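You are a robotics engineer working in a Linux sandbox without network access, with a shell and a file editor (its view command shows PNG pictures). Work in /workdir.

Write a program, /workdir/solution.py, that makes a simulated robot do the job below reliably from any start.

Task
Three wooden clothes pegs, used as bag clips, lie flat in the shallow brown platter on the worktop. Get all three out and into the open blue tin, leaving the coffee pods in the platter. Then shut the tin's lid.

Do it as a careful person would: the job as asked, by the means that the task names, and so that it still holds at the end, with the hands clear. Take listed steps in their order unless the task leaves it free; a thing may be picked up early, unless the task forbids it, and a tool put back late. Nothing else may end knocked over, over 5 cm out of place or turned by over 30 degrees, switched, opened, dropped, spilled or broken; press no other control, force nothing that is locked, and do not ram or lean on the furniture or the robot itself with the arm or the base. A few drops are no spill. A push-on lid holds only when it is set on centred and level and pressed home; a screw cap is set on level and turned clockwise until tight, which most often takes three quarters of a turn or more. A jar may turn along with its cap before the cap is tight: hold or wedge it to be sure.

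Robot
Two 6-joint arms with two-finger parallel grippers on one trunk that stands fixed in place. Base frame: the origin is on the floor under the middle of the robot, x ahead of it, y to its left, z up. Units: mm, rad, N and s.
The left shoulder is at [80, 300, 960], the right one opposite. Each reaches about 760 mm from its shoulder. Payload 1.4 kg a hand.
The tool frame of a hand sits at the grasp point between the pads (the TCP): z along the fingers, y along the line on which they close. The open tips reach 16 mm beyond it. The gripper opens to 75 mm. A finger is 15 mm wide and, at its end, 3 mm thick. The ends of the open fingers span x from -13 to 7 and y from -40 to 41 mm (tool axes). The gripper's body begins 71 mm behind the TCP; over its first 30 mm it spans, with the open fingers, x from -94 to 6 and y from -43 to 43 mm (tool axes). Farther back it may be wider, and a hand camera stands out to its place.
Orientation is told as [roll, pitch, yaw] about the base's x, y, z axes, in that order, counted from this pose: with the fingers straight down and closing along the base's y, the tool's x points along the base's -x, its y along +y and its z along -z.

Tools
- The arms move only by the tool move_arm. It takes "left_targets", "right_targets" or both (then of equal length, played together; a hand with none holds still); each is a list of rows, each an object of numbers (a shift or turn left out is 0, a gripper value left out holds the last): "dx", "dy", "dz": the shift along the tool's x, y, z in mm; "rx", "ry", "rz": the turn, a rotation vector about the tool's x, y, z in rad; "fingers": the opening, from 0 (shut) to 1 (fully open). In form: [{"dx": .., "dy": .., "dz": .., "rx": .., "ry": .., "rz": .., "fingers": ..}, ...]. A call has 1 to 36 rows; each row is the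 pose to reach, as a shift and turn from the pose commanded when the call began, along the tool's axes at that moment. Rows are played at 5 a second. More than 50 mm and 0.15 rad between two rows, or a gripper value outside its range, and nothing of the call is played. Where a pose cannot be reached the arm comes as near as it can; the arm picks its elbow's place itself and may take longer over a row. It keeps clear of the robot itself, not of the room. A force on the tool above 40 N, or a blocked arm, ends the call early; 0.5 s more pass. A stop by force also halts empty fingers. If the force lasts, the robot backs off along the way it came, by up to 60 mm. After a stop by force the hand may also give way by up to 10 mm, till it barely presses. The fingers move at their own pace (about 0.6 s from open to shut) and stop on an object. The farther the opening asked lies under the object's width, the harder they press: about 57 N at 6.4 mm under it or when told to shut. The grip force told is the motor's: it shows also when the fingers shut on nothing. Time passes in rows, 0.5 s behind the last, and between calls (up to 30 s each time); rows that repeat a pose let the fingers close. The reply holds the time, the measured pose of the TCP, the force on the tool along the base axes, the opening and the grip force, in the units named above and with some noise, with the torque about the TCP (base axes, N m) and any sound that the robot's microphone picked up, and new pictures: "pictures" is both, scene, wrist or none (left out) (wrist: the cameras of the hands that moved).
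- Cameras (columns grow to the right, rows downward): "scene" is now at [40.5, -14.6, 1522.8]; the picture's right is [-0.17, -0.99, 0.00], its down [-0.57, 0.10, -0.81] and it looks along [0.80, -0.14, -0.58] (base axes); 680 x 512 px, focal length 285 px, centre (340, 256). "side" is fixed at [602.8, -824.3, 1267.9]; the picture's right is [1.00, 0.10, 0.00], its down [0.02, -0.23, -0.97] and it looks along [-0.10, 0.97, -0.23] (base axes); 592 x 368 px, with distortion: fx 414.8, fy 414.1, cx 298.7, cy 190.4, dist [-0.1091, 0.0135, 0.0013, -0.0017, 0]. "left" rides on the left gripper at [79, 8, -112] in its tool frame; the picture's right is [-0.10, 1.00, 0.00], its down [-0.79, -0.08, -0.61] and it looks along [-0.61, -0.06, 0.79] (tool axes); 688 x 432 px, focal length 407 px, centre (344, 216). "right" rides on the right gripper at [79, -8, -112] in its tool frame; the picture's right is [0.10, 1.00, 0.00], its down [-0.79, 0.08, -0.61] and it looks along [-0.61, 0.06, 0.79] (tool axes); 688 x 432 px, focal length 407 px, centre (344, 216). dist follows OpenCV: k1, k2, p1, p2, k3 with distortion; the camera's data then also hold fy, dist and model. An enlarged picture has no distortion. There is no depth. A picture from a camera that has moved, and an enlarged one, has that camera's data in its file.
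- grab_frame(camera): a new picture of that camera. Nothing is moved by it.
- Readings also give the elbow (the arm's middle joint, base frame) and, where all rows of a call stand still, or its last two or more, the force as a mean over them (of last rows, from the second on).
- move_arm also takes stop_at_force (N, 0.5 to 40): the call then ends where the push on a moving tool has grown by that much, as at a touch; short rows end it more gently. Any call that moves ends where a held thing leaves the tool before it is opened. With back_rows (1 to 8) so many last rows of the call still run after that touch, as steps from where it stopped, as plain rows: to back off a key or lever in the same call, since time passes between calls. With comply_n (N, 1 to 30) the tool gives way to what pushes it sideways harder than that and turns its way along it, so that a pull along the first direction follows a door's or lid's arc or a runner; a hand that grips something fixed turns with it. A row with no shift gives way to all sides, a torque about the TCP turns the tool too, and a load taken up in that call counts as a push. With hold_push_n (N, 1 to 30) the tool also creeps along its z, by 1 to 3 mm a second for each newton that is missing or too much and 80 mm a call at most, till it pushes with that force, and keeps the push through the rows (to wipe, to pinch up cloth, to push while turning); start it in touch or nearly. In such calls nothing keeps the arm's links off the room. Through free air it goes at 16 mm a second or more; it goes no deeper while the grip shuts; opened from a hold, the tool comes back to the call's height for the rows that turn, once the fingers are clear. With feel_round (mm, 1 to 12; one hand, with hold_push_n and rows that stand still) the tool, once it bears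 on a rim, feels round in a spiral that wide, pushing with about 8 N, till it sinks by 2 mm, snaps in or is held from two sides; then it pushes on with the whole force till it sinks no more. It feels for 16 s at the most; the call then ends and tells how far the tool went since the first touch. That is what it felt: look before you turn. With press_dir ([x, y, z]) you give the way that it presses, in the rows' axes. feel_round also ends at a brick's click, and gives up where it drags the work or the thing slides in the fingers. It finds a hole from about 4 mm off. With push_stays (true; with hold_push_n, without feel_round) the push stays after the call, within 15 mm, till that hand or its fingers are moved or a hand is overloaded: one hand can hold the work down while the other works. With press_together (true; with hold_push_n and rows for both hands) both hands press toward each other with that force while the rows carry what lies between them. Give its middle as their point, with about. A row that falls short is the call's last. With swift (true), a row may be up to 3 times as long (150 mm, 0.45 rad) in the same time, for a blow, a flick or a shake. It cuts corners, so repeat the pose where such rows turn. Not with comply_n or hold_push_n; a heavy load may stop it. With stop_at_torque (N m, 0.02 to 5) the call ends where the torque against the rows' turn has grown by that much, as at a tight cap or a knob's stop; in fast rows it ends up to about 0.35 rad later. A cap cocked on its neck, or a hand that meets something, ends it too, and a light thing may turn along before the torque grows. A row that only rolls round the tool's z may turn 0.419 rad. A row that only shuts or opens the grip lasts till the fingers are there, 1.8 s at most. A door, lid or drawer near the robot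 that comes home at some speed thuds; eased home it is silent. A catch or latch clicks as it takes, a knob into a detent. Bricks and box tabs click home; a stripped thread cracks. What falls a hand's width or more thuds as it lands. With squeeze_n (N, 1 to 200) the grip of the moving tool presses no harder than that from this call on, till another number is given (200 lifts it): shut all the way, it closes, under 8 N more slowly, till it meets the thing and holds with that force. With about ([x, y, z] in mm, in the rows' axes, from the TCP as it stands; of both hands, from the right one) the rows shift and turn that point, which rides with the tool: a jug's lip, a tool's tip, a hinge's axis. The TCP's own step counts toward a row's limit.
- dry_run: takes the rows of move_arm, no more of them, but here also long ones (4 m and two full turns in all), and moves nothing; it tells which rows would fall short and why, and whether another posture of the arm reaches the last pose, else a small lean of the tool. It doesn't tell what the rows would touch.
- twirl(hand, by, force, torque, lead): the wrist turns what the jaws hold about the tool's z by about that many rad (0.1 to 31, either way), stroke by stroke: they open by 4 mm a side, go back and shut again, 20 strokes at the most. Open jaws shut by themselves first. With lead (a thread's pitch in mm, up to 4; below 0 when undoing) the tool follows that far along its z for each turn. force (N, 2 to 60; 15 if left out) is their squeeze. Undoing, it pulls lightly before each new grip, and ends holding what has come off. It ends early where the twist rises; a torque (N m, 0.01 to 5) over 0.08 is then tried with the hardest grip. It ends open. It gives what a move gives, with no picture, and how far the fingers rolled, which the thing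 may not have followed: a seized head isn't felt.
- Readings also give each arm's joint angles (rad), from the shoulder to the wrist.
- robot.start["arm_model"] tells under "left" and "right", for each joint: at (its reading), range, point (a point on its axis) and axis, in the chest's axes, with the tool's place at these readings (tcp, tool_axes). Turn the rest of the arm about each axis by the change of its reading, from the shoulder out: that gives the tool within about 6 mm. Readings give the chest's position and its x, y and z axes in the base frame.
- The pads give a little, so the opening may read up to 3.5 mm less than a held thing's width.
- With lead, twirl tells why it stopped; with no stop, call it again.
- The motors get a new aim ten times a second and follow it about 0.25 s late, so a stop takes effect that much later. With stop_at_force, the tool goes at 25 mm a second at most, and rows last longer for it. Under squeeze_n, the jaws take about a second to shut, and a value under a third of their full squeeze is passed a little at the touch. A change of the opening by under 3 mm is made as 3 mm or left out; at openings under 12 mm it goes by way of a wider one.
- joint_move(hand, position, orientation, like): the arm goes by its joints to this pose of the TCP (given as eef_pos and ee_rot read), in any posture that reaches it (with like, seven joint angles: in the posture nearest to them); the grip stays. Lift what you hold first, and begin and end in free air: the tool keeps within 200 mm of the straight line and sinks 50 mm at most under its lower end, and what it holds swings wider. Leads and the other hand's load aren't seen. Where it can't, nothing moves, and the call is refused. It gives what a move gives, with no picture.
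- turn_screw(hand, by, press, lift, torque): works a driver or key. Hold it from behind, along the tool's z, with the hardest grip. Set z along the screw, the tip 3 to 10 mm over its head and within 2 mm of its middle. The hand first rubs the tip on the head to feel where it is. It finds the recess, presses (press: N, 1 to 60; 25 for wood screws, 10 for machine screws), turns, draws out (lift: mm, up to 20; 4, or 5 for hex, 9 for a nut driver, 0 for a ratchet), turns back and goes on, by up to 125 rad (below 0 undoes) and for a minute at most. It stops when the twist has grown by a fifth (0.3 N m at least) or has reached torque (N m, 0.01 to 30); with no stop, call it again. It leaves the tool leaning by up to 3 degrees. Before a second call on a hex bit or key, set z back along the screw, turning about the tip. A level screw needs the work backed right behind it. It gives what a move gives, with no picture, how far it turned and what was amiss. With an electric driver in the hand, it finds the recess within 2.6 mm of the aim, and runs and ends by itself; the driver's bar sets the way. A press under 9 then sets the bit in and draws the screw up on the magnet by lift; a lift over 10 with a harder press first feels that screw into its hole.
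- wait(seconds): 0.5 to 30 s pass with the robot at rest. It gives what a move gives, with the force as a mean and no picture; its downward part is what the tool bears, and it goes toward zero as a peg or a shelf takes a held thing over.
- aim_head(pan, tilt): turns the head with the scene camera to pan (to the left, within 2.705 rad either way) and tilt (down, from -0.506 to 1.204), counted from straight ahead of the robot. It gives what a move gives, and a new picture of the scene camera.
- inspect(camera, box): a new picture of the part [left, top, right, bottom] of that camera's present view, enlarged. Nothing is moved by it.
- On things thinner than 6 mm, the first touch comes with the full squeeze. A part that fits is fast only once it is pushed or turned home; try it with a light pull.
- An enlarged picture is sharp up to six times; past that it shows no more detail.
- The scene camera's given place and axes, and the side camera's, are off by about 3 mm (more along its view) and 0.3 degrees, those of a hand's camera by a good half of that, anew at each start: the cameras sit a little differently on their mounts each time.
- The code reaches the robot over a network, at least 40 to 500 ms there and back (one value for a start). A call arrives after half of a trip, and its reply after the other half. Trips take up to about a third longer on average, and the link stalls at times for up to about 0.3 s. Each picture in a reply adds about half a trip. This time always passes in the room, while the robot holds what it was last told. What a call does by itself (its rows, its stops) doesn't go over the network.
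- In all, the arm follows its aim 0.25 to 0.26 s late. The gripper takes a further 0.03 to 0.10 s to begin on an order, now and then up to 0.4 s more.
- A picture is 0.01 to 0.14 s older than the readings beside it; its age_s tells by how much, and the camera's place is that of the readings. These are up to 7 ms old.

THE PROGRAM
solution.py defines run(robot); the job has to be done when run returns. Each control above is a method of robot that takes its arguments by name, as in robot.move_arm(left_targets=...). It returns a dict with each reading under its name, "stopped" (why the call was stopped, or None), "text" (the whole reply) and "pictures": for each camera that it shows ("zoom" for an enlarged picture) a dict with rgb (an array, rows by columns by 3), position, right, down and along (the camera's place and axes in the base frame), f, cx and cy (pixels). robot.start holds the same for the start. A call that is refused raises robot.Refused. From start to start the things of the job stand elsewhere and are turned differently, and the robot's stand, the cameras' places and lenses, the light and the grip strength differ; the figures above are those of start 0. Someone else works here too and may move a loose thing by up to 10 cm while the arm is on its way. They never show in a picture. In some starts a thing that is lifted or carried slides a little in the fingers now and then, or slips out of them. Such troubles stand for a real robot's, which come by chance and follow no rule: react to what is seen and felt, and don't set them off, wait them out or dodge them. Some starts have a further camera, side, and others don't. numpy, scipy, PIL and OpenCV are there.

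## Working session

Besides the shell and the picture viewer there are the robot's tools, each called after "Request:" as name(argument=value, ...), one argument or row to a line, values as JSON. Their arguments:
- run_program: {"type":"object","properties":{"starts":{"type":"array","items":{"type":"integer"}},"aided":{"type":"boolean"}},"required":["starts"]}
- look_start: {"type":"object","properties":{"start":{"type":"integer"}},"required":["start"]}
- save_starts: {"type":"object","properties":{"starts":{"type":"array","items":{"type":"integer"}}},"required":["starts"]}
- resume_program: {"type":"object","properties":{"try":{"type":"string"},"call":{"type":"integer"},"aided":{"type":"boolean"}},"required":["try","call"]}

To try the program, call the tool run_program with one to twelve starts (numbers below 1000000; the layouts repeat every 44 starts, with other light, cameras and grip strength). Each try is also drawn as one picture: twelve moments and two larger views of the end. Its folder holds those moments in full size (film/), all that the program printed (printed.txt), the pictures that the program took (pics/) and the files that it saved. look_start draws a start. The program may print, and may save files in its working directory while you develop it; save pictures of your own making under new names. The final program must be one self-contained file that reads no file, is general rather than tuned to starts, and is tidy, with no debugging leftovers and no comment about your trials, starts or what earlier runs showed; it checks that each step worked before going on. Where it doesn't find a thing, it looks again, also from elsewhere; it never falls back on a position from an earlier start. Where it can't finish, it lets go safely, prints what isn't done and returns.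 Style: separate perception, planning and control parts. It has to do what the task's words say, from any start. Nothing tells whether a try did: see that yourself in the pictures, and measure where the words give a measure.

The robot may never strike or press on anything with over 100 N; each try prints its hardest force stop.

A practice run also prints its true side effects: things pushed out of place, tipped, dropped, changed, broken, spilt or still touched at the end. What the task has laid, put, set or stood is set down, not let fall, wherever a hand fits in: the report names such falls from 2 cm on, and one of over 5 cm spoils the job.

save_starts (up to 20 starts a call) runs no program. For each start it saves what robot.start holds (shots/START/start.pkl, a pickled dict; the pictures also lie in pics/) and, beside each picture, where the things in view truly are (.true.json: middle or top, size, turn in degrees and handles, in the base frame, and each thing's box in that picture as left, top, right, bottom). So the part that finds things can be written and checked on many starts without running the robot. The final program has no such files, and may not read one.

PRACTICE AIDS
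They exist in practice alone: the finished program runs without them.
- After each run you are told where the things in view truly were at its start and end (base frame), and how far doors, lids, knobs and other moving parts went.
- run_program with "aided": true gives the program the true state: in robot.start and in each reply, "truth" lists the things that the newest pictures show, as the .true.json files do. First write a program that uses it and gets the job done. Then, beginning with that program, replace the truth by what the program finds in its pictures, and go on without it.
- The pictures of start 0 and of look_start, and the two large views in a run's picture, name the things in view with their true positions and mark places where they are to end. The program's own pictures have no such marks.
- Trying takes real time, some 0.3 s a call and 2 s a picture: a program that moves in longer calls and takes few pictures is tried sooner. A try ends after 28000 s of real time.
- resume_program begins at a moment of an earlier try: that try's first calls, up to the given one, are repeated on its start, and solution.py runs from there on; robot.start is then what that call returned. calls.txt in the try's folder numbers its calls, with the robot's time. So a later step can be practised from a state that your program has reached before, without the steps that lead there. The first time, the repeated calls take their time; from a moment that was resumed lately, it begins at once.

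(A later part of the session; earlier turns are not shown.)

```bash
cd /workdir && cat dev/a_model.py
```

```text
"""Put the three clothes pegs from the platter into the blue tin and shut its lid.

Parts: geometry (shapes and kinematics), perception (pictures to poses),
planning (poses to paths) and control (paths to motion, and the job itself).
Lengths are in mm and angles in rad, in the robot's base frame.
"""
from collections import Counter
from dataclasses import dataclass, field, replace
from itertools import accumulate, takewhile

import cv2
import numpy as np
from scipy import ndimage, optimize
from scipy.spatial.transform import Rotation

# =============================================================================
# Geometry
# =============================================================================

UP = np.array([0.0, 0.0, 1.0])
TOOL_DOWN = np.diag([-1.0, 1.0, -1.0])   # tool axes when the fingers point straight down
TIP = np.array([-1.0, 0.0, 16.0])        # middle of the fingertips, tool frame
FULL_OPENING = 75.0
WORKTOP_Z = 880.0
PEG_COUNT = 3


def wrap(angle):
    return (angle + np.pi) % (2 * np.pi) - np.pi


def heading(angle):
    """Level unit vector(s) at an angle from the x axis."""
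    return np.stack([np.cos(angle), np.sin(angle), np.zeros_like(angle)], -1)


def turn(axis, angle):
    """Rotation matrices about the x (0), y (1) or z (2) axis."""
    angle = np.asarray(angle, float)
    i, j = (axis + 1) % 3, (axis + 2) % 3
    matrix = np.zeros(angle.shape + (3, 3))
    matrix[..., axis, axis] = 1.0
    matrix[..., i, i] = matrix[..., j, j] = np.cos(angle)
    matrix[..., j, i] = np.sin(angle)
    matrix[..., i, j] = -np.sin(angle)
    return matrix


def hinge(value):
    return np.maximum(value, 0.0)


def corner_distance(*gaps):
    """Signed distance to a convex corner, from the signed distances to its faces."""
    return np.sqrt(sum(hinge(gap) ** 2 for gap in gaps)) + np.minimum(np.maximum.reduce(gaps), 0.0)


def box_distance(points, centre, axes, half):
    gaps = np.abs((points - centre) @ axes) - half
    return corner_distance(gaps[..., 0], gaps[..., 1], gaps[..., 2])


def rounded_box(half, rounding, low, high):
    """Points round the top and the foot of an upright box or cylinder."""
    angles = (np.arange(24) + 0.5) * np.pi / 12
    ring = np.sign(heading(angles)) * np.append(np.subtract(half, rounding), 0.0) + rounding * heading(angles)
    return np.vstack([ring + UP * low, ring + UP * high])


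def minimise(residuals, start, probe, rounds=25):
    """Levenberg-Marquardt; residuals maps a batch of parameter rows to rows of residuals."""
    x = np.array(start, float)
    probe = np.broadcast_to(np.asarray(probe, float), x.shape)
    eye = np.eye(len(x))
    damping, cost = 1e-4, np.inf
    for _ in range(rounds):
        rows = residuals(np.vstack([x, x + eye * probe]))
        slopes = rows[1:] - rows[0]
        cost = rows[0] @ rows[0]
        dampings = damping * np.array([0.1, 1.0, 10.0, 100.0, 1e3, 1e4])
        steps = [np.linalg.solve(slopes @ slopes.T + d * eye, -slopes @ rows[0]) for d in dampings]
        trials = x + np.array(steps) * probe
        costs = (residuals(trials) ** 2).sum(1)
        best = np.argmin(costs)
        if costs[best] >= cost:
            break
        gain = cost - costs[best]
        x, cost, damping = trials[best], costs[best], max(dampings[best], 1e-8)
        if gain < 1e-3 * cost:
            break
    return x, cost


@dataclass(frozen=True)
class Peg:
    centre: np.ndarray
    axes: np.ndarray            # columns: toward the head, across, up

    HALF = np.array([36.0, 6.5, 5.0])
    JAW = np.array([(36.0, 0.5, 5.0), (36.0, 6.0, 5.0), (-36.0, 6.0, 5.0), (-36.0, 4.6, 5.0), (-4.0, 0.5, 5.0)])

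    @property
    def yaw(self):
        return np.arctan2(self.axes[1, 0], self.axes[0, 0])

    def distance(self, points):
        return box_distance(points, self.centre, self.axes, self.HALF)

    def outline(self):
        """Points along the four long edges."""
        grid = [(a, b, c) for a in np.linspace(-1, 1, 5) for b in (-1, 1) for c in (-1, 1)]
        return self.centre + (np.array(grid) * self.HALF) @ self.axes.T

    def faces(self):
        """Corners of the two wooden halves' top faces."""
        return [self.centre + (self.JAW * (1.0, side, 1.0)) @ self.axes.T for side in (-1.0, 1.0)]


@dataclass(frozen=True)
class Pod:
    xy: np.ndarray

    RADIUS = 20.0
    TOP = WORKTOP_Z + 29.0

    def outline(self):
        return np.append(self.xy, self.TOP) + self.RADIUS * heading(np.arange(24) * np.pi / 12)

    def distance(self, points):
        return corner_distance(np.linalg.norm(points[..., :2] - self.xy, axis=-1) - self.RADIUS,
                               points[..., 2] - self.TOP)


@dataclass(frozen=True)
class Platter:
    xy: np.ndarray

    RADIUS = 145.0
    FLAT_RADIUS = 97.0
    FLOOR = WORKTOP_Z + 6.0
    RIM = WORKTOP_Z + 38.0
    SLOPE = np.arctan2(RIM - FLOOR, RADIUS - FLAT_RADIUS)

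    def outline(self):
        """Points along the rim, inside its bright bevel."""
        return np.append(self.xy, self.RIM - 2.5) + (self.RADIUS - 2.0) * heading(np.arange(120) * np.pi / 60)

    def radius_of(self, points):
        return np.linalg.norm(points[..., :2] - self.xy, axis=-1)

    def surface(self, points):
        """Height of whatever a thing lies on there: the platter's inside or the worktop."""
        radius = self.radius_of(points)
        inside = self.FLOOR + hinge(radius - self.FLAT_RADIUS) * np.tan(self.SLOPE)
        return np.where(radius < self.RADIUS, inside, WORKTOP_Z)

    def wall_distance(self, points):
        """Distance to the sloping wall, a thin cone."""
        out, up = self.radius_of(points) - self.RADIUS, points[..., 2] - self.RIM
        along = out * np.cos(self.SLOPE) + up * np.sin(self.SLOPE)
        across = up * np.cos(self.SLOPE) - out * np.sin(self.SLOPE)
        return corner_distance(along, np.abs(across + 2.5) - 2.5)

    def lying_peg(self, xy, yaw):
        """A peg at rest there, with each end on whatever lies under it."""
        ends = np.append(xy, 0.0) + heading(yaw) * np.array([[-0.9], [0.9]]) * Peg.HALF[0]
        low, high = self.surface(ends)
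        slope = np.arctan2(high - low, 1.8 * Peg.HALF[0])
        return Peg(np.append(xy, (low + high) / 2 + Peg.HALF[2]), turn(2, yaw) @ turn(1, -slope))


@dataclass(frozen=True)
class Tin:
    xy: np.ndarray
    yaw: float                  # from the tin's middle toward its hinge
    lid: float                  # 0 is shut

    HALF = np.array([42.5, 47.5])
    ROUNDING = 7.0
    WALL = 2.0
    FLOOR = WORKTOP_Z + 3.0
    RIM = WORKTOP_Z + 115.0
    LID_OPEN = np.radians(105.0)
    LID_MIDDLE = np.array([46.5, 0.0, 4.0])     # lid frame: from the hinge, along it, outward
    LID_HALF = np.array([44.0, 48.5, 3.0])
    TAB_MIDDLE = np.array([97.0, 0.0, 4.0])
    TAB_HALF = np.array([8.0, 18.0, 2.0])
    BODY_POINTS = rounded_box(HALF, ROUNDING, WORKTOP_Z, RIM)
    LID_POINTS = LID_MIDDLE + rounded_box(LID_HALF[:2], 2.0, -LID_HALF[2], LID_HALF[2])
    TAB_POINTS = TAB_MIDDLE + rounded_box(TAB_HALF[:2], 1.0, -TAB_HALF[2], TAB_HALF[2])

    @property
    def pivot(self):
        return np.append(self.xy, self.RIM + 1.0) + 45.0 * heading(self.yaw)

    def lid_axes(self, angle=None):
        return turn(2, self.yaw + np.pi) @ turn(1, -(self.lid if angle is None else angle))

    def outlines(self):
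        """Points round the body, the lid and the lid's metal tab."""
        pivot, axes = self.pivot, self.lid_axes()
        return [np.append(self.xy, 0.0) + self.BODY_POINTS @ turn(2, self.yaw).T,
                pivot + self.LID_POINTS @ axes.T, pivot + self.TAB_POINTS @ axes.T]

    def rim_corners(self):
        corners = np.array([(x, y, 0.0) for x in (-1, 1) for y in (-1, 1)]) * np.append(self.HALF, 0.0)
        return np.append(self.xy, self.RIM) + corners @ turn(2, self.yaw).T

    def plan_distance(self, points):
        """Signed level distance to the outside of the walls."""
        gaps = np.abs((points[..., :2] - self.xy) @ turn(2, self.yaw)[:2, :2]) - self.HALF + self.ROUNDING
        return corner_distance(gaps[..., 0], gaps[..., 1]) - self.ROUNDING

    def solid_distance(self, points):
        return corner_distance(self.plan_distance(points), points[..., 2] - self.RIM)

    def well_distance(self, points):
        """Room round points that have to stay inside the walls or above them."""
        return corner_distance(-self.plan_distance(points) - self.WALL, points[..., 2] - self.RIM)

    def lid_distance(self, points, angle=None):
        local = (points - self.pivot) @ self.lid_axes(angle)
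        return np.minimum(box_distance(local, self.LID_MIDDLE, np.eye(3), self.LID_HALF),
                          box_distance(local, self.TAB_MIDDLE, np.eye(3), self.TAB_HALF))


@dataclass(frozen=True)
class Worktop:
    inward: np.ndarray          # level unit vector from the front edge toward the wall
    edge: float                 # where the front edge lies along it

    FREE_STRIP = 265.0          # appliances stand behind a strip this deep
    FREE_SPAN = 290.0           # and farther than this to either side of the platter

    @property
    def along(self):
        return np.array([-self.inward[1], self.inward[0]])

    def depth(self, points):
        return points[..., :2] @ self.inward - self.edge


@dataclass(frozen=True)
class Scene:
    worktop: Worktop
    platter: Platter
    tin: Tin
    pegs: list = field(default_factory=list)
    pods: list = field(default_factory=list)

    def without(self, peg):
        return replace(self, pegs=[other for other in self.pegs if other is not peg])

    def ground_distance(self, points):
        in_platter = self.platter.radius_of(points) < Platter.FLAT_RADIUS + 8.0
        level = np.where(in_platter, Platter.FLOOR, WORKTOP_Z)
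        return corner_distance(points[..., 2] - level, -self.worktop.depth(points))

    def appliance_distance(self, points):
        return corner_distance(Worktop.FREE_STRIP - self.worktop.depth(points),
                               Platter.RADIUS + 15.0 - self.platter.radius_of(points))

    def small_things_distance(self, points):
        distance = np.full(points.shape[:-1], 100.0)
        low = points[..., 2] < Pod.TOP + 35.0
        if low.any() and (self.pegs or self.pods):
            distance[low] = np.minimum.reduce([thing.distance(points[low]) for thing in self.pegs + self.pods])
        return distance


def tool_pose(grip):
    """TCP and tool axes for rows of (fingertip x, y, z, azimuth, tilt, lean).

    The fingers are tilted from straight down toward the azimuth, about the line on which
    they close; lean raises that line from level.
    """
    grip = np.asarray(grip, float)
    axes = turn(2, grip[..., 3]) @ turn(0, grip[..., 5]) @ turn(1, -grip[..., 4]) @ TOOL_DOWN
    return grip[..., :3] - axes @ TIP, axes


def finger_points(opening):
    """Points on the outside of the two wedge-shaped fingers, tool frame."""
    slope = [(16, -8), (8, -15), (0, -22), (-8, -29), (-16, -36), (-24, -43), (-32, -51),
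             (-40, -59), (-48, -70), (-54, -82), (-61, -101), (-71, -102), (-80, -102)]
    points = []
    for z, back in slope:
        outer = opening / 2 + 3.0 + 21.0 * min(1.0, (16.0 - z) / 68.0)
        for x in np.linspace(7.0, back, 2 + int((7.0 - back) / 45.0)):
            points += [(x, outer, z), (x, -outer, z)]
        if z > -60 and opening < 20.0:
            points += [(7.0, 0.0, z), (back, 0.0, z)]
    return np.array(points)


def carried(points, tcp, axes):
    """Tool-frame points in the base frame, for one pose or a batch of them."""
    return tcp[..., None, :] + points @ np.swapaxes(axes, -1, -2)


def wrist_angles(axes, swivel):
    """Pitch from straight down, sideways swing and roll of a tool, in the arm's plane."""
    local = turn(2, -swivel) @ axes
    pitch = np.arctan2(local[..., 0, 2], -local[..., 2, 2])
    cos, sin = np.cos(pitch), np.sin(pitch)
    roll = np.arctan2(local[..., 0, 1] * cos + local[..., 2, 1] * sin,
                      -local[..., 0, 0] * cos - local[..., 2, 0] * sin)
    return pitch, np.arcsin(np.clip(local[..., 1, 2], -1.0, 1.0)), roll


def read_pose(reply, hand):
    """TCP and tool axes as the motors read them."""
    axes = Rotation.from_euler("xyz", reply[hand + "_ee_rot"]).as_matrix() @ TOOL_DOWN
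    return np.array(reply[hand + "_eef_pos"], float), axes


class ArmModel:
    """Closed-form kinematics of one arm, and balls that cover its hand, wrist and forearm.

    A stance is a row (fingertip x, y, z, pitch, swing, roll) that tells where the hand truly is.
    shift and twist hold how far the true hand was last seen from where the motors read it.
    """

    def __init__(self, start, hand):
        model = start["arm_model"][hand]
        chest, chest_axes = np.array(start["chest position"]), np.array(start["chest axes"])
        points = chest + np.array(model["point"]) @ chest_axes
        roll_axis = np.array(model["axis"][6]) @ chest_axes
        tcp = chest + np.array(model["tcp"]) @ chest_axes
        wrist = points[6] + roll_axis * ((points[5] - points[6]) @ roll_axis)
        upper, fore = points[3] - points[1], points[4] - points[3]
        self.hand = hand
        self.side = 1.0 if hand == "left" else -1.0
        self.shift, self.twist, self.sightings = np.zeros(3), np.eye(3), []
        self.base = np.append(points[0][:2], points[1][2])
        self.offset = np.linalg.norm(points[1] - self.base)
        self.upper, self.fore = np.linalg.norm(upper), np.linalg.norm(fore)
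        self.link = np.linalg.norm(wrist - points[4])
        self.wrist = np.array(model["tool_axes"]) @ chest_axes @ (wrist - tcp)
        self.crank = model["at"][3] - np.arccos(upper @ fore / self.upper / self.fore)
        ranges = np.array(model["range"])[[1, 3, 4, 5, 6]]
        ranges[3] -= ranges[3].mean()
        self.low, self.high = ranges.T
        plate = [(x, y, -91, 11) for x in (-83, -57, -31, -5) for y in (-32, -11, 11, 32)
                 if x in (-83, -5) or abs(y) > 20]
        motor = [(-44, 0, -120, 30), (-44, 0, -143, 32), (-87, 0, -112, 20), (*self.wrist, 46)]
        camera = [(x, self.side * x / 10, -122, 8) for x in (-4, 14, 32, 50, 66)] + [(86, self.side * 9, -122, 20)]
        self.balls = np.array(plate + motor + camera, float)
        self.parts = np.cumsum([len(plate) + len(motor), len(camera), 1])     # where the camera, the wrist's motor and the forearm begin
        self.radii = np.append(self.balls[:, 3], [42.0, 44.0, 40.0, 40.0, 40.0, 40.0])
        picture, (tcp, axes) = start["pictures"][hand], read_pose(start, hand)
        self.eye = (np.array(picture["position"]) - tcp) @ axes
        self.eye_axes = axes.T @ np.array([picture[name] for name in ("right", "down", "along")]).T
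        self.eye_field = np.array([picture["cx"], picture["cy"]]) / picture["f"]

    def note_sighting(self, error):
        self.shift, self.twist = error[:3], Rotation.from_rotvec(error[3:]).as_matrix()
        self.sightings.append(error)

    def bearing(self, point):
        return np.arctan2(point[..., 1] - self.base[1], point[..., 0] - self.base[0])

    def pose(self, stance):
        stance = np.asarray(stance, float)
        axes = (turn(2, self.bearing(stance)) @ turn(1, -stance[..., 3]) @ turn(0, stance[..., 4])
                @ TOOL_DOWN @ turn(2, stance[..., 5]))
        return stance[..., :3] - axes @ TIP, axes

    def stance(self, tcp, axes):
        tip = tcp + axes @ TIP
        return np.concatenate([tip, np.stack(wrist_angles(axes, self.bearing(tip)), -1)], -1)

    def as_read(self, tcp, axes):
        read = self.twist.T @ axes
        return tcp + (axes - read) @ TIP - self.shift, read

    def as_true(self, tcp, axes):
        true = self.twist @ axes
        return tcp + (axes - true) @ TIP + self.shift, true

    def in_picture(self, tcp, axes, points):
        """Where points lie in the hand's picture, from -1 to 1 across and down, for a batch of poses."""
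        local = ((points - tcp[:, None]) @ axes - self.eye) @ self.eye_axes
        return local[..., :2] / np.maximum(local[..., 2:], 30.0) / self.eye_field

    def posture(self, tcp, axes):
        """Room to the joints' ends and to full stretch (about mm at the hand), and the balls' middles."""
        read_tcp, read_axes = self.as_read(tcp, axes)
        wrist = read_tcp + read_axes @ self.wrist
        swivel = self.bearing(wrist)
        pitch, swing, roll = wrist_angles(read_axes, swivel)
        out = np.linalg.norm((wrist - self.base)[..., :2], axis=-1) - self.offset - self.link * np.sin(pitch)
        up = wrist[..., 2] - self.base[2] + self.link * np.cos(pitch)
        span = np.hypot(out, up)
        bend = np.arccos(np.clip((span ** 2 - self.upper ** 2 - self.fore ** 2) / (2 * self.upper * self.fore), -1, 1))
        shoulder = np.arctan2(out, up) - np.arctan2(self.fore * np.sin(bend), self.upper + self.fore * np.cos(bend))
        elbow = bend + self.crank
        joints = np.stack([shoulder, elbow, np.pi - pitch - shoulder - elbow, swing, roll], -1)
        room = np.concatenate([np.minimum(joints - self.low, self.high - joints) * 150.0,
                               (self.upper + self.fore - span)[..., None]], -1)
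        share = np.linspace(0.0, 0.8, 5)
        level = out[..., None] + (self.upper * np.sin(shoulder) - out)[..., None] * share
        height = up[..., None] + (self.upper * np.cos(shoulder) - up)[..., None] * share
        forearm = self.base + heading(swivel)[..., None, :] * (self.offset + level)[..., None] + UP * height[..., None]
        motor = tcp + axes @ self.wrist + 66.0 * (heading(swivel) * np.cos(pitch)[..., None] + UP * np.sin(pitch)[..., None])
        return room, np.concatenate([carried(self.balls[:, :3], tcp, axes), motor[..., None, :], forearm], -2)
```

```bash
cd /workdir && cat dev/b_see.py
```

```text
# =============================================================================
# Perception
# =============================================================================

WORKTOP_COLOUR = np.array([190.0, 165.0, 150.0])
WORK_AREA = np.array([(250.0, -650.0), (1050.0, 650.0)])    # the part of the worktop's plane that is searched


class View:
    """A picture, its camera, and a mask of the pixels that nothing is known to cover."""

    def __init__(self, picture, white=None):
        self.rgb = cv2.GaussianBlur(np.asarray(picture["rgb"], np.float32), (0, 0), 0.7)
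        self.position = np.array(picture["position"], float)
        self.axes = np.array([picture[name] for name in ("right", "down", "along")], float).T
        self.focal = float(picture["f"])
        self.middle = np.array([picture["cx"], picture["cy"]]) - 0.5
        self.open = np.ones(self.rgb.shape[:2], bool)
        self.white = worktop_colour(self) if white is None else white     # the worktop's colour to this camera

    def correct(self, tip, error):
        """Move the camera along with the hand that carries it."""
        shift, twist = error[:3], Rotation.from_rotvec(error[3:]).as_matrix()
        self.position, self.axes = tip + shift + twist @ (self.position - tip), twist @ self.axes

    def project(self, points):
        local = (points - self.position) @ self.axes
        return self.middle + self.focal * local[..., :2] / np.maximum(local[..., 2:], 15.0)

    def at_height(self, pixel, height):
        """Where a pixel's ray meets a level plane."""
        ray = self.axes @ np.append((pixel - self.middle) / self.focal, 1.0)
        return (self.position + ray * (height - self.position[2]) / min(ray[2], -0.01))[:2]

    def silhouette(self, outlines, shrink=1):
        """Mask of convex things, each given by points round it."""
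        mask = np.zeros(np.floor_divide(self.open.shape, shrink), np.uint8)
        for points in outlines:
            pixels = np.clip((self.project(points) + 0.5) / shrink - 0.5, -5e3, 5e3)
            cv2.fillConvexPoly(mask, cv2.convexHull(np.round(pixels * 16).astype(np.int32)), 1, shift=4)
        return mask

    def hide(self, outlines, margin=0):
        self.open = self.open & ~cv2.dilate(self.silhouette(outlines), np.ones((2 * margin + 1,) * 2)).astype(bool)

    def shows(self, points):
        """For each point, whether it is in the picture and uncovered."""
        column, row = np.moveaxis(np.round(self.project(points)).astype(int), -1, 0)
        height, width = self.open.shape
        inside = (column >= 0) & (column < width) & (row >= 0) & (row < height)
        return inside & self.open[np.clip(row, 0, height - 1), np.clip(column, 0, width - 1)]

    def sample(self, layer, points):
        """A layer's values at a grid of points; NaN where they don't show."""
        pixels = self.project(points).astype(np.float32)
        values = cv2.remap(np.asarray(layer, np.float32), pixels, None, cv2.INTER_LINEAR)
        values[~self.shows(points)] = np.nan
        return values


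class Evidence:
    """How much each pixel of a view speaks for (1) or against (-1) a kind of thing."""

    def __init__(self, view, layer, level, spread, shrink=1, least=-1.0):
        """The thing is where the layer exceeds the level; its edges lie half way up the layer's steps."""
        self.view, self.shrink = view, shrink
        high, low = (ndimage.uniform_filter(pick(layer, 7), 5) for pick in (ndimage.maximum_filter, ndimage.minimum_filter))
        level = np.where((high > level) & (low < level) & (high - low > spread), (high + low) / 2, level)
        self.layer = np.clip((layer - level) / spread, least, 1.0) * view.open
        size = tuple(np.floor_divide(layer.shape[::-1], shrink))
        self.small = cv2.resize(self.layer.astype(np.float32), size, interpolation=cv2.INTER_AREA)

    def score(self, outlines):
        """Pixels for, less pixels against, within the things' silhouette."""
        return float(self.small[self.view.silhouette(outlines, self.shrink).view(bool)].sum()) * self.shrink ** 2

    def agreement(self, outlines):
        """From 0 (none) to 1: how well the evidence changes sides along the part of a silhouette that shows."""
        inside = self.view.silhouette(outlines)
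        kernel = np.ones((2 * max(2, int(0.04 * np.sqrt(inside.sum()))) + 1,) * 2)
        inner, outer = (self.layer[band] for band in (inside > cv2.erode(inside, kernel), cv2.dilate(inside, kernel) > inside))
        return (inner.sum() / (np.abs(inner).sum() + 30.0) - outer.sum() / (np.abs(outer).sum() + 30.0)) / 2


def climb(score, start, steps, finest=0.1):
    """Nelder-Mead search for the highest score."""
    simplex = np.vstack([np.zeros(len(steps)), np.eye(len(steps))])
    result = optimize.minimize(lambda x: -score(start + x * steps), simplex[0], method="Nelder-Mead",
                               options=dict(initial_simplex=simplex, xatol=finest, fatol=np.inf, maxfev=150 * len(steps)))
    return start + result.x * steps, -result.fun


def grid(low, high, step, height):
    """Level grid of points; rows go along x and columns along y."""
    x, y = np.meshgrid(*(np.arange(a, b, step) for a, b in zip(low, high)), indexing="ij")
    return np.stack([x, y, np.full(x.shape, height)], -1)


def blueness(rgb):
    return (rgb[..., 2] - rgb[..., 0]) / (rgb.sum(-1) + 25.0)


def blue_evidence(view, shrink):
    """The tin's paint. Its label, its depths and its sheen look grey, so only warm colours count fully against it."""
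    layer = blueness(view.rgb)
    paint = np.percentile(layer[layer > 0.12], 60) if (layer > 0.12).sum() > 50 else 0.3
    least = -np.clip((blueness(view.white) + 0.1 - layer) / 0.07, 0.25, 1.0)
    enclosed = ndimage.binary_erosion(ndimage.binary_fill_holes(layer > 0.25 * paint), iterations=2)
    layer = np.where(enclosed, np.maximum(layer, 0.5 * paint), np.minimum(layer, paint))
    return Evidence(view, layer, 0.25 * paint, 0.25 * paint, shrink, least)


def fit_tin(evidence, tin, steps=(8.0, 8.0, 0.15, 0.15), finest=0.03):
    def made(x):
        return Tin(x[:2], wrap(x[2]), Tin.LID_OPEN if x[3] > np.pi / 2 else max(x[3], 0.0))    # past upright it falls open

    x, score = climb(lambda x: evidence.score(made(x).outlines()[:2]), np.array([*tin.xy, tin.yaw, tin.lid]), np.array(steps), finest)
    return made(x), score


def blue_places(view):
    """Places in the work area where a blue patch is large enough to be the tin, largest first."""
    count, _, stats, centres = cv2.connectedComponentsWithStats((blue_evidence(view, 1).layer > 0).astype(np.uint8))
    places = []
    for index in 1 + np.argsort(-stats[1:, cv2.CC_STAT_AREA]):
        xy = view.at_height(centres[index], Tin.RIM - 30.0)
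        size = np.sqrt(stats[index, cv2.CC_STAT_AREA]) * np.linalg.norm(np.append(xy, Tin.RIM) - view.position) / view.focal
        if size > 45.0 and (xy > WORK_AREA[0]).all() and (xy < WORK_AREA[1]).all():
            places.append(xy)
    return places


def find_tin(view, before=None):
    """The tin, whichever way it is turned, or None."""
    places = blue_places(view)
    if not places:
        return None
    coarse = blue_evidence(view, 4 if view.focal > 500 else 1)
    seeds = [Tin(xy, yaw, lid) for xy in places[:2] for yaw in np.arange(8) * np.pi / 4 for lid in (Tin.LID_OPEN, 1.15, 0.3)]
    fits = sorted((fit_tin(coarse, seed, (20.0, 20.0, 0.3, 0.1), 0.2) for seed in seeds), key=lambda fit: -fit[1])
    fine = blue_evidence(view, 2 if view.focal > 500 else 1)
    tin, _ = max((fit_tin(fine, tin) for tin, _ in fits[:4]), key=lambda fit: fit[1])
    if before is not None and tin.lid < 0.2:
        tin, _ = fit_tin(fine, replace(tin, yaw=before.yaw), (3.0, 3.0, 0.05, 0.05))
    DBG['tin'] = fine.agreement(tin.outlines()[:2])
    return tin if fine.agreement(tin.outlines()[:2]) > 0.42 else None


def moved_tin(view, before):
    """The tin if a view, in which an arm may hide most of it, has its paint clearly elsewhere than before; or else None."""
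    scale = view.focal / np.linalg.norm(before.pivot - view.position)       # pixels a mm
    paint = ndimage.binary_opening(blueness(view.rgb) > 0.12, iterations=2)

    def stray_paint(tin):
        covered = cv2.dilate(view.silhouette(tin.outlines()[:2]), np.ones((int(12.0 * scale) | 1,) * 2))
        return (paint > covered).sum() / scale ** 2

    DBG['moved'] = [round(stray_paint(before))]
    if stray_paint(before) < 300.0:
        return None
    label = cv2.morphologyEx(paint.astype(np.uint8), cv2.MORPH_CLOSE, np.ones((int(40.0 * scale) | 1,) * 2)).view(bool)
    view.open = view.open & ~label | paint
    evidence = blue_evidence(view, 4)

    def made(x):
        return Tin(before.xy + x[:2], wrap(before.yaw + x[2]), before.lid)

    def score(x):
        return evidence.score(made(x).outlines()[:2]) / scale ** 2 - 0.01 * x[:2] @ x[:2] - 600.0 * x[2] ** 2

    seeds = sorted(grid((-120.0, -120.0), (121.0, 121.0), 20.0, 0.0).reshape(-1, 3), key=score)[-4:]
    x, _ = max((climb(score, seed, np.array([10.0, 10.0, 0.2]), 0.05) for seed in seeds), key=lambda fit: fit[1])
    DBG['moved'] += [round(stray_paint(made(x))), round(score(x) - score(np.zeros(3)))]
    return made(x) if np.linalg.norm(x[:2]) > 12.0 and stray_paint(made(x)) < 0.5 * stray_paint(before) else None


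def worktop_colour(view, worktop=None):
    """The commonest light colour of the work area, or of its free strip once that is known."""
    points = grid(*WORK_AREA, 4.0, WORKTOP_Z)
    colours = view.sample(view.rgb, points)
    usable = np.isfinite(colours[..., 0])
    if worktop is not None:
        usable &= np.abs(worktop.depth(points) / Worktop.FREE_STRIP - 0.5) < 0.4
    if usable.sum() < 100:
        return WORKTOP_COLOUR
    colours = colours[usable]
    low, high = np.percentile(colours[:, 1], (60, 90))
    return np.median(colours[(colours[:, 1] >= low) & (colours[:, 1] <= high)], 0)


def rim_contrast(view, layer, outline, gap):
    """Mean rise of a layer outward across a round outline, over `gap` pixels; a covered part counts for a little."""
    pixels = view.project(outline)
    normals = (np.roll(pixels, 1, 0) - np.roll(pixels, -1, 0)) @ np.array([[0.0, 1.0], [-1.0, 0.0]])
    normals *= np.sign((normals * (pixels - pixels.mean(0))).sum()) / np.linalg.norm(normals, axis=1, keepdims=True)
    inner, outer = cv2.remap(layer, (pixels + gap / 2 * np.array([-normals, normals])).astype(np.float32), None, cv2.INTER_LINEAR)
    return np.where(view.shows(outline), np.tanh((outer - inner) / 0.5), 0.3).mean()


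def lightness(view):
    return np.log(view.rgb[..., 0] + view.rgb[..., 1] + 20.0)


def platter_place(view):
    """Where the work area looks most like a dark disc with a light surround."""
    step = 4.0
    points = grid(WORK_AREA[0] - 200.0, WORK_AREA[1] + 200.0, step, Platter.RIM)
    dark = np.nan_to_num(np.clip(3.0 - 6.7 * view.sample(view.rgb[..., 0], points) / worktop_colour(view)[0], -1.0, 1.0))
    radius = np.linalg.norm(grid((-180.0, -180.0), (181.0, 181.0), step, 0.0), axis=-1) - Platter.RADIUS
    disc, inner, outer = (cv2.filter2D(dark, -1, (ring / ring.sum()).astype(np.float32))
                          for ring in (radius < -20.0, np.abs(radius + 11.0) < 9.0, np.abs(radius - 11.0) < 9.0))
    within = ((points[..., :2] > WORK_AREA[0]) & (points[..., :2] < WORK_AREA[1])).all(-1)
    response = np.where(within, 0.5 * disc + inner - outer, -np.inf)
    DBG['place'] = response.max()
    return points[np.unravel_index(np.argmax(response), response.shape)][:2]


def find_platter(view, near):
    """The platter, whose middle is within a few centimetres of a place, or None."""
    layer = cv2.GaussianBlur(lightness(view), (0, 0), 1.0)
    gap = 5.0 * view.focal / np.linalg.norm(np.append(near, Platter.RIM) - view.position)
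    xy = max(grid(near - 39.0, near + 40.0, 3.0, 0.0)[..., :2].reshape(-1, 2),
             key=lambda xy: rim_contrast(view, layer, Platter(xy).outline(), gap))
    xy, contrast = climb(lambda xy: rim_contrast(view, layer, Platter(xy).outline(), gap), xy, np.full(2, 2.0))
    shown = view.shows(Platter(xy).outline()).mean()
    DBG['platter'] = (contrast, shown)
    return Platter(xy) if contrast > 0.42 and shown > 0.35 else None


def find_worktop(view, platter):
    """The front edge: the first long line before the platter below which the light top ends."""
    underside = WORKTOP_Z - 30.0
    layer = np.log(view.rgb[..., 1] + view.rgb[..., 2] + 20.0)
    depths, spans = np.arange(-480.0, -Platter.RADIUS, 2.0), np.arange(-500.0, 500.0, 8.0)

    def steps(angle):
        points = (np.append(platter.xy, underside) + depths[:, None, None] * heading(angle)
                  + spans[:, None] * heading(angle + np.pi / 2))
        values = view.sample(layer, points)
        return np.nan_to_num(np.clip(values[4:] - values[:-4], -0.4, 0.4)).mean(1)

    angle = max(np.radians(np.arange(-70.0, 71.0, 1.0)), key=lambda angle: steps(angle).max())
    angle = max(angle + np.radians(np.arange(-1.0, 1.1, 0.2)), key=lambda angle: steps(angle).max())
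    rise = steps(angle)
    lines = np.flatnonzero((rise == ndimage.maximum_filter(rise, 15)) & (rise > max(0.1, 0.6 * rise.max())))
    DBG['edge'] = [(depths[i + 2], round(float(rise[i]), 2)) for i in np.flatnonzero((rise == ndimage.maximum_filter(rise, 15)) & (rise > 0.04))]
    return Worktop(heading(angle)[:2], platter.xy @ heading(angle)[:2] + depths[lines[-1] + 2]) if len(lines) else None


def wood_layer(view):
    """High where a pixel is both light and orange, as the pegs are."""
    red, green, blue = np.moveaxis(view.rgb * (view.white[1] / view.white).astype(np.float32), -1, 0)
    return np.minimum(3.0 * (red - blue), 1.5 * green)


def peaks(response, points, least, apart):
    """Indices of a map's highest places, best first and well apart."""
    response, found = np.nan_to_num(response, nan=-np.inf), []
    while response.max() > least:
        found.append(np.unravel_index(np.argmax(response), response.shape))
        response = np.where(apart(points - points[found[-1]], found[-1]), response, -np.inf)
    return found


def masked_means(values, kernels):
    """Means of a map under each kernel; NaN where more than a little of it is covered."""
    shown = np.isfinite(values).astype(np.float32)
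    values, means = np.nan_to_num(values), []
    for kernel in kernels:
        kernel = (kernel / kernel.sum()).astype(np.float32)
        share, total = (cv2.filter2D(part, -1, kernel, borderType=cv2.BORDER_CONSTANT) for part in (shown, values))
        means.append(np.where(share > 0.85, total / np.maximum(share, 0.85), np.nan))
    return means


def peg_evidence(view, pegs):
    """Evidence for pegs that lie about where they are expected: half way from their ground to their wood."""
    layer = wood_layer(view)
    inside = view.silhouette([peg.outline() for peg in pegs])
    near = cv2.dilate(inside, np.ones((31, 31))).view(bool) & view.open
    ground, wood = np.percentile(layer[near], (25, 96)) if near.any() else (0.0, 200.0)
    spread = max(wood - ground, 30.0)
    return Evidence(view, layer, ground + 0.5 * spread, 0.25 * spread)


def find_pegs(view, platter, allowed, low, high, least):
    """Pegs that show whole between two corners: bars that are more like wood than all round them."""
    step = 1.5
    points = grid(low, high, step, 0.0)
    points[..., 2] = platter.surface(points) + 1.6 * Peg.HALF[2]
    values = np.log(hinge(view.sample(wood_layer(view), points)) + 40.0)
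    offsets, yaws, responses = grid((-51.0, -51.0), (52.0, 52.0), step, 0.0), np.arange(24) * np.pi / 24, []
    for yaw in yaws:
        along, across = offsets @ heading(yaw), offsets @ heading(yaw + np.pi / 2)
        parts = [(np.abs(along - middle) < length) & (np.abs(across - side) < 4.0) for middle, side, length in
                 [(-22, 0, 11), (0, 0, 11), (22, 0, 11), (0, -16, 32), (0, 16, 32), (-46, 0, 5), (46, 0, 5)]]
        means = masked_means(values, parts)
        responses.append(0.5 * (np.min(means[:3], 0) + np.mean(means[:3], 0))
                         - 0.7 * np.max(means[3:5], 0) - 0.3 * np.max(means[5:], 0))
    responses = np.nan_to_num(responses, nan=-1.0)
    best, response = yaws[responses.argmax(0)], np.where(allowed(points), responses.max(0), -1.0)

    def apart(shifts, index):
        return (np.abs(shifts @ heading(best[index])) > 55.0) | (np.abs(shifts @ heading(best[index] + np.pi / 2)) > 11.0)

    found = peaks(response, points, least, apart)[:PEG_COUNT]
    DBG['pegs'] = [response[index] for index in found]
    return [fit_peg(view, platter, points[index][:2], best[index]) for index in found]


def fit_peg(view, platter, xy, yaw, flips=(0.0, np.pi)):
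    evidence = peg_evidence(view, [platter.lying_peg(xy, yaw)])
    fits = [climb(lambda x: evidence.score(platter.lying_peg(x[:2], x[2]).faces()), np.append(xy, yaw + flip),
                  np.array([3.0, 3.0, 0.06])) for flip in flips]
    x, _ = max(fits, key=lambda fit: fit[1])
    return platter.lying_peg(x[:2], x[2])


def find_pods(view, platter):
    """Pods in the platter: dull orange discs with a clear edge."""
    step = 1.5
    points = grid(platter.xy - Platter.RADIUS, platter.xy + Platter.RADIUS, step, Pod.TOP)
    values = np.log(hinge(view.sample(wood_layer(view), points)) + 15.0)
    offsets = grid((-30.0, -30.0), (31.0, 31.0), step, 0.0)
    edge = np.linalg.norm(offsets, axis=-1) - Pod.RADIUS
    sector = np.floor(np.arctan2(offsets[..., 1], offsets[..., 0]) / (np.pi / 4)) % 8
    inner, outer = (np.array(masked_means(values, [(np.abs(edge - middle) < 1.8) & (sector == k) for k in range(8)]))
                    for middle in (-3.0, 3.0))
    response = np.tanh((inner - outer) / 0.2).mean(0) - 2.0 * inner.std(0)
    response[platter.radius_of(points) > Platter.FLAT_RADIUS + 15.0] = np.nan
    found = peaks(response, points, 0.55, lambda shifts, _: np.linalg.norm(shifts, axis=-1) > 1.8 * Pod.RADIUS)
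    DBG['pods'] = [response[index] for index in found]
    return [Pod(points[index][:2]) for index in found]


def sight_hand(tip, score, earlier):
    """The hand's error (shift and rotation vector) that makes its camera's picture agree best with the scene.

    score takes a function that brings points of the scene into the frame of the reading.
    The error is expected near those of earlier sightings.
    """
    usual = np.array([7.0, 7.0, 8.0, 0.045, 0.045, 0.045]) * (0.7 if earlier else 1.0)
    expected = np.median(earlier, 0) if earlier else np.zeros(6)

    def loss(x):
        error = expected + x * usual
        twist = Rotation.from_rotvec(error[3:]).as_matrix()
        return 60.0 * x @ x - score(lambda points: tip + (points - tip - error[:3]) @ twist)

    random = np.random.default_rng(0)
    results = [optimize.differential_evolution(loss, [(-3.6, 3.6)] * 6, init=random.normal(scale=spread, size=(45, 6)), maxiter=55,
                                               tol=0.0, recombination=0.9, polish=False, seed=0) for spread in (0.7, 1.7)]
    DBG['sight'] = [round(-r.fun) for r in results]
    return expected + min(results, key=lambda result: result.fun).x * usual


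def tin_score(view, tin):
    evidence, outlines = blue_evidence(view, 2), tin.outlines()[:2]
    return lambda bring: evidence.score([bring(points) for points in outlines])


def platter_score(view, scene):
    """Agreement of a picture with the platter's rim, the pods and the pegs."""
    light, wood = (cv2.GaussianBlur(layer, (0, 0), 1.5) for layer in (lightness(view), -np.log(hinge(wood_layer(view)) + 15.0)))
    evidence = peg_evidence(view, scene.pegs) if scene.pegs else None
    faces, rim, pods = [face for peg in scene.pegs for face in peg.faces()], scene.platter.outline(), [pod.outline() for pod in scene.pods]

    def score(bring):
        return (3000.0 * rim_contrast(view, light, bring(rim), 6.0)
                + sum(400.0 * rim_contrast(view, wood, bring(pod), 5.0) for pod in pods)
                + (evidence.score([bring(face) for face in faces]) if faces else 0.0))
    return score


def hand_outlines(tcp, axes, opening):
    """The two fingers and the gripper's body, as its own camera sees them."""
    points = finger_points(opening)
    parts = [np.vstack([side, side * (1.0, 0.0, 1.0) + (0.0, sign * opening / 2, 0.0)])
             for sign in (-1.0, 1.0) for side in [points[points[:, 1] * sign > 0.0]]]
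    body = np.array([(x, y, z) for x in (-100.0, 10.0) for y in (-62.0, 62.0) for z in (-85.0, -58.0)])
    return [carried(part, tcp, axes) for part in (*parts, body)]


def arm_outlines(arm, tcp, axes, opening):
    """The hand, its camera and the forearm, as the head camera sees them."""
    corners = np.array([(x, y, z) for x in (-1, 0, 1) for y in (-1, 0, 1) for z in (-1, 0, 1) if x or y or z])
    shells = (arm.posture(tcp, axes)[1][:, None]
              + arm.radii[:, None, None] * corners / np.linalg.norm(corners, axis=1, keepdims=True))
    *parts, forearm = (part.reshape(-1, 3) for part in np.split(shells, arm.parts))
    return [*hand_outlines(tcp, axes, opening), *parts, np.vstack([forearm, forearm + 60.0 * UP])]


def confirm_peg(view, platter, peg):
    """The peg as a close view shows it, or None if it doesn't lie about there."""
    seen = fit_peg(view, platter, peg.centre[:2], peg.yaw, (0.0,))
    evidence = peg_evidence(view, [seen])
    log('  confirm', round(evidence.agreement(seen.faces()), 2), seen.centre - peg.centre, round(evidence.score(peg.faces()) / (1 + view.silhouette(peg.faces()).sum()), 2))
    if evidence.agreement(seen.faces()) > 0.3 and np.linalg.norm(seen.centre - peg.centre) < 15.0:
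        return seen
    return peg if evidence.score(peg.faces()) > 0.3 * view.silhouette(peg.faces()).sum() else None


def updated(scene, view, in_platter):
    """The scene with the small things that a view shows, in the platter or else on the worktop; hidden ones are kept."""
    platter = scene.platter

    def within(points):
        if in_platter:
            return platter.radius_of(points) < Platter.RADIUS - 15.0
        return ((platter.radius_of(points) > Platter.RADIUS) & (scene.worktop.depth(points) > -10.0)
                & (scene.worktop.depth(points) < Worktop.FREE_STRIP))

    reach = Platter.RADIUS + 40.0 if in_platter else 420.0
    pegs = find_pegs(view, platter, within, platter.xy - reach, platter.xy + reach, 0.42 if in_platter else 0.3)
    if pegs: log('   found', in_platter, np.round(np.array(DBG['pegs'], float), 2).tolist())
    pegs += [old for old in scene.pegs if all(np.linalg.norm(old.centre - new.centre) > 18.0 for new in pegs)
             and not (within(old.centre) and view.shows(old.centre + (old.outline() - old.centre) * 1.5).all())]
    pods = find_pods(view, platter) if in_platter else []
    pods += [old for old in scene.pods if all(np.linalg.norm(old.xy - new.xy) > Pod.RADIUS for new in pods)
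             and not (in_platter and view.shows(old.outline() + 0.4 * (old.outline() - old.outline().mean(0))).all())]
    return replace(scene, pegs=pegs, pods=pods)


def blind_spot(scene, views, in_platter):
    """Middle of the patch of the platter, or of the worktop round the tin, that the views miss; None if there is none."""
    points = grid(scene.platter.xy - 400.0, scene.platter.xy + 400.0, 10.0, 0.0)
    points[..., 2] = scene.platter.surface(points) + Peg.HALF[2]
    radius, depth, gap = scene.platter.radius_of(points), scene.worktop.depth(points), scene.tin.plan_distance(points)
    if in_platter:
        patch = radius < Platter.FLAT_RADIUS + 20.0
    else:
        patch = (radius > Platter.RADIUS) & (depth > 0.0) & (depth < Worktop.FREE_STRIP) & (gap > 0.0) & (gap < 200.0)
    patch &= ~np.any([view.shows(points) for view in views], 0)
    return points[patch].mean(0) if patch.any() else None
```

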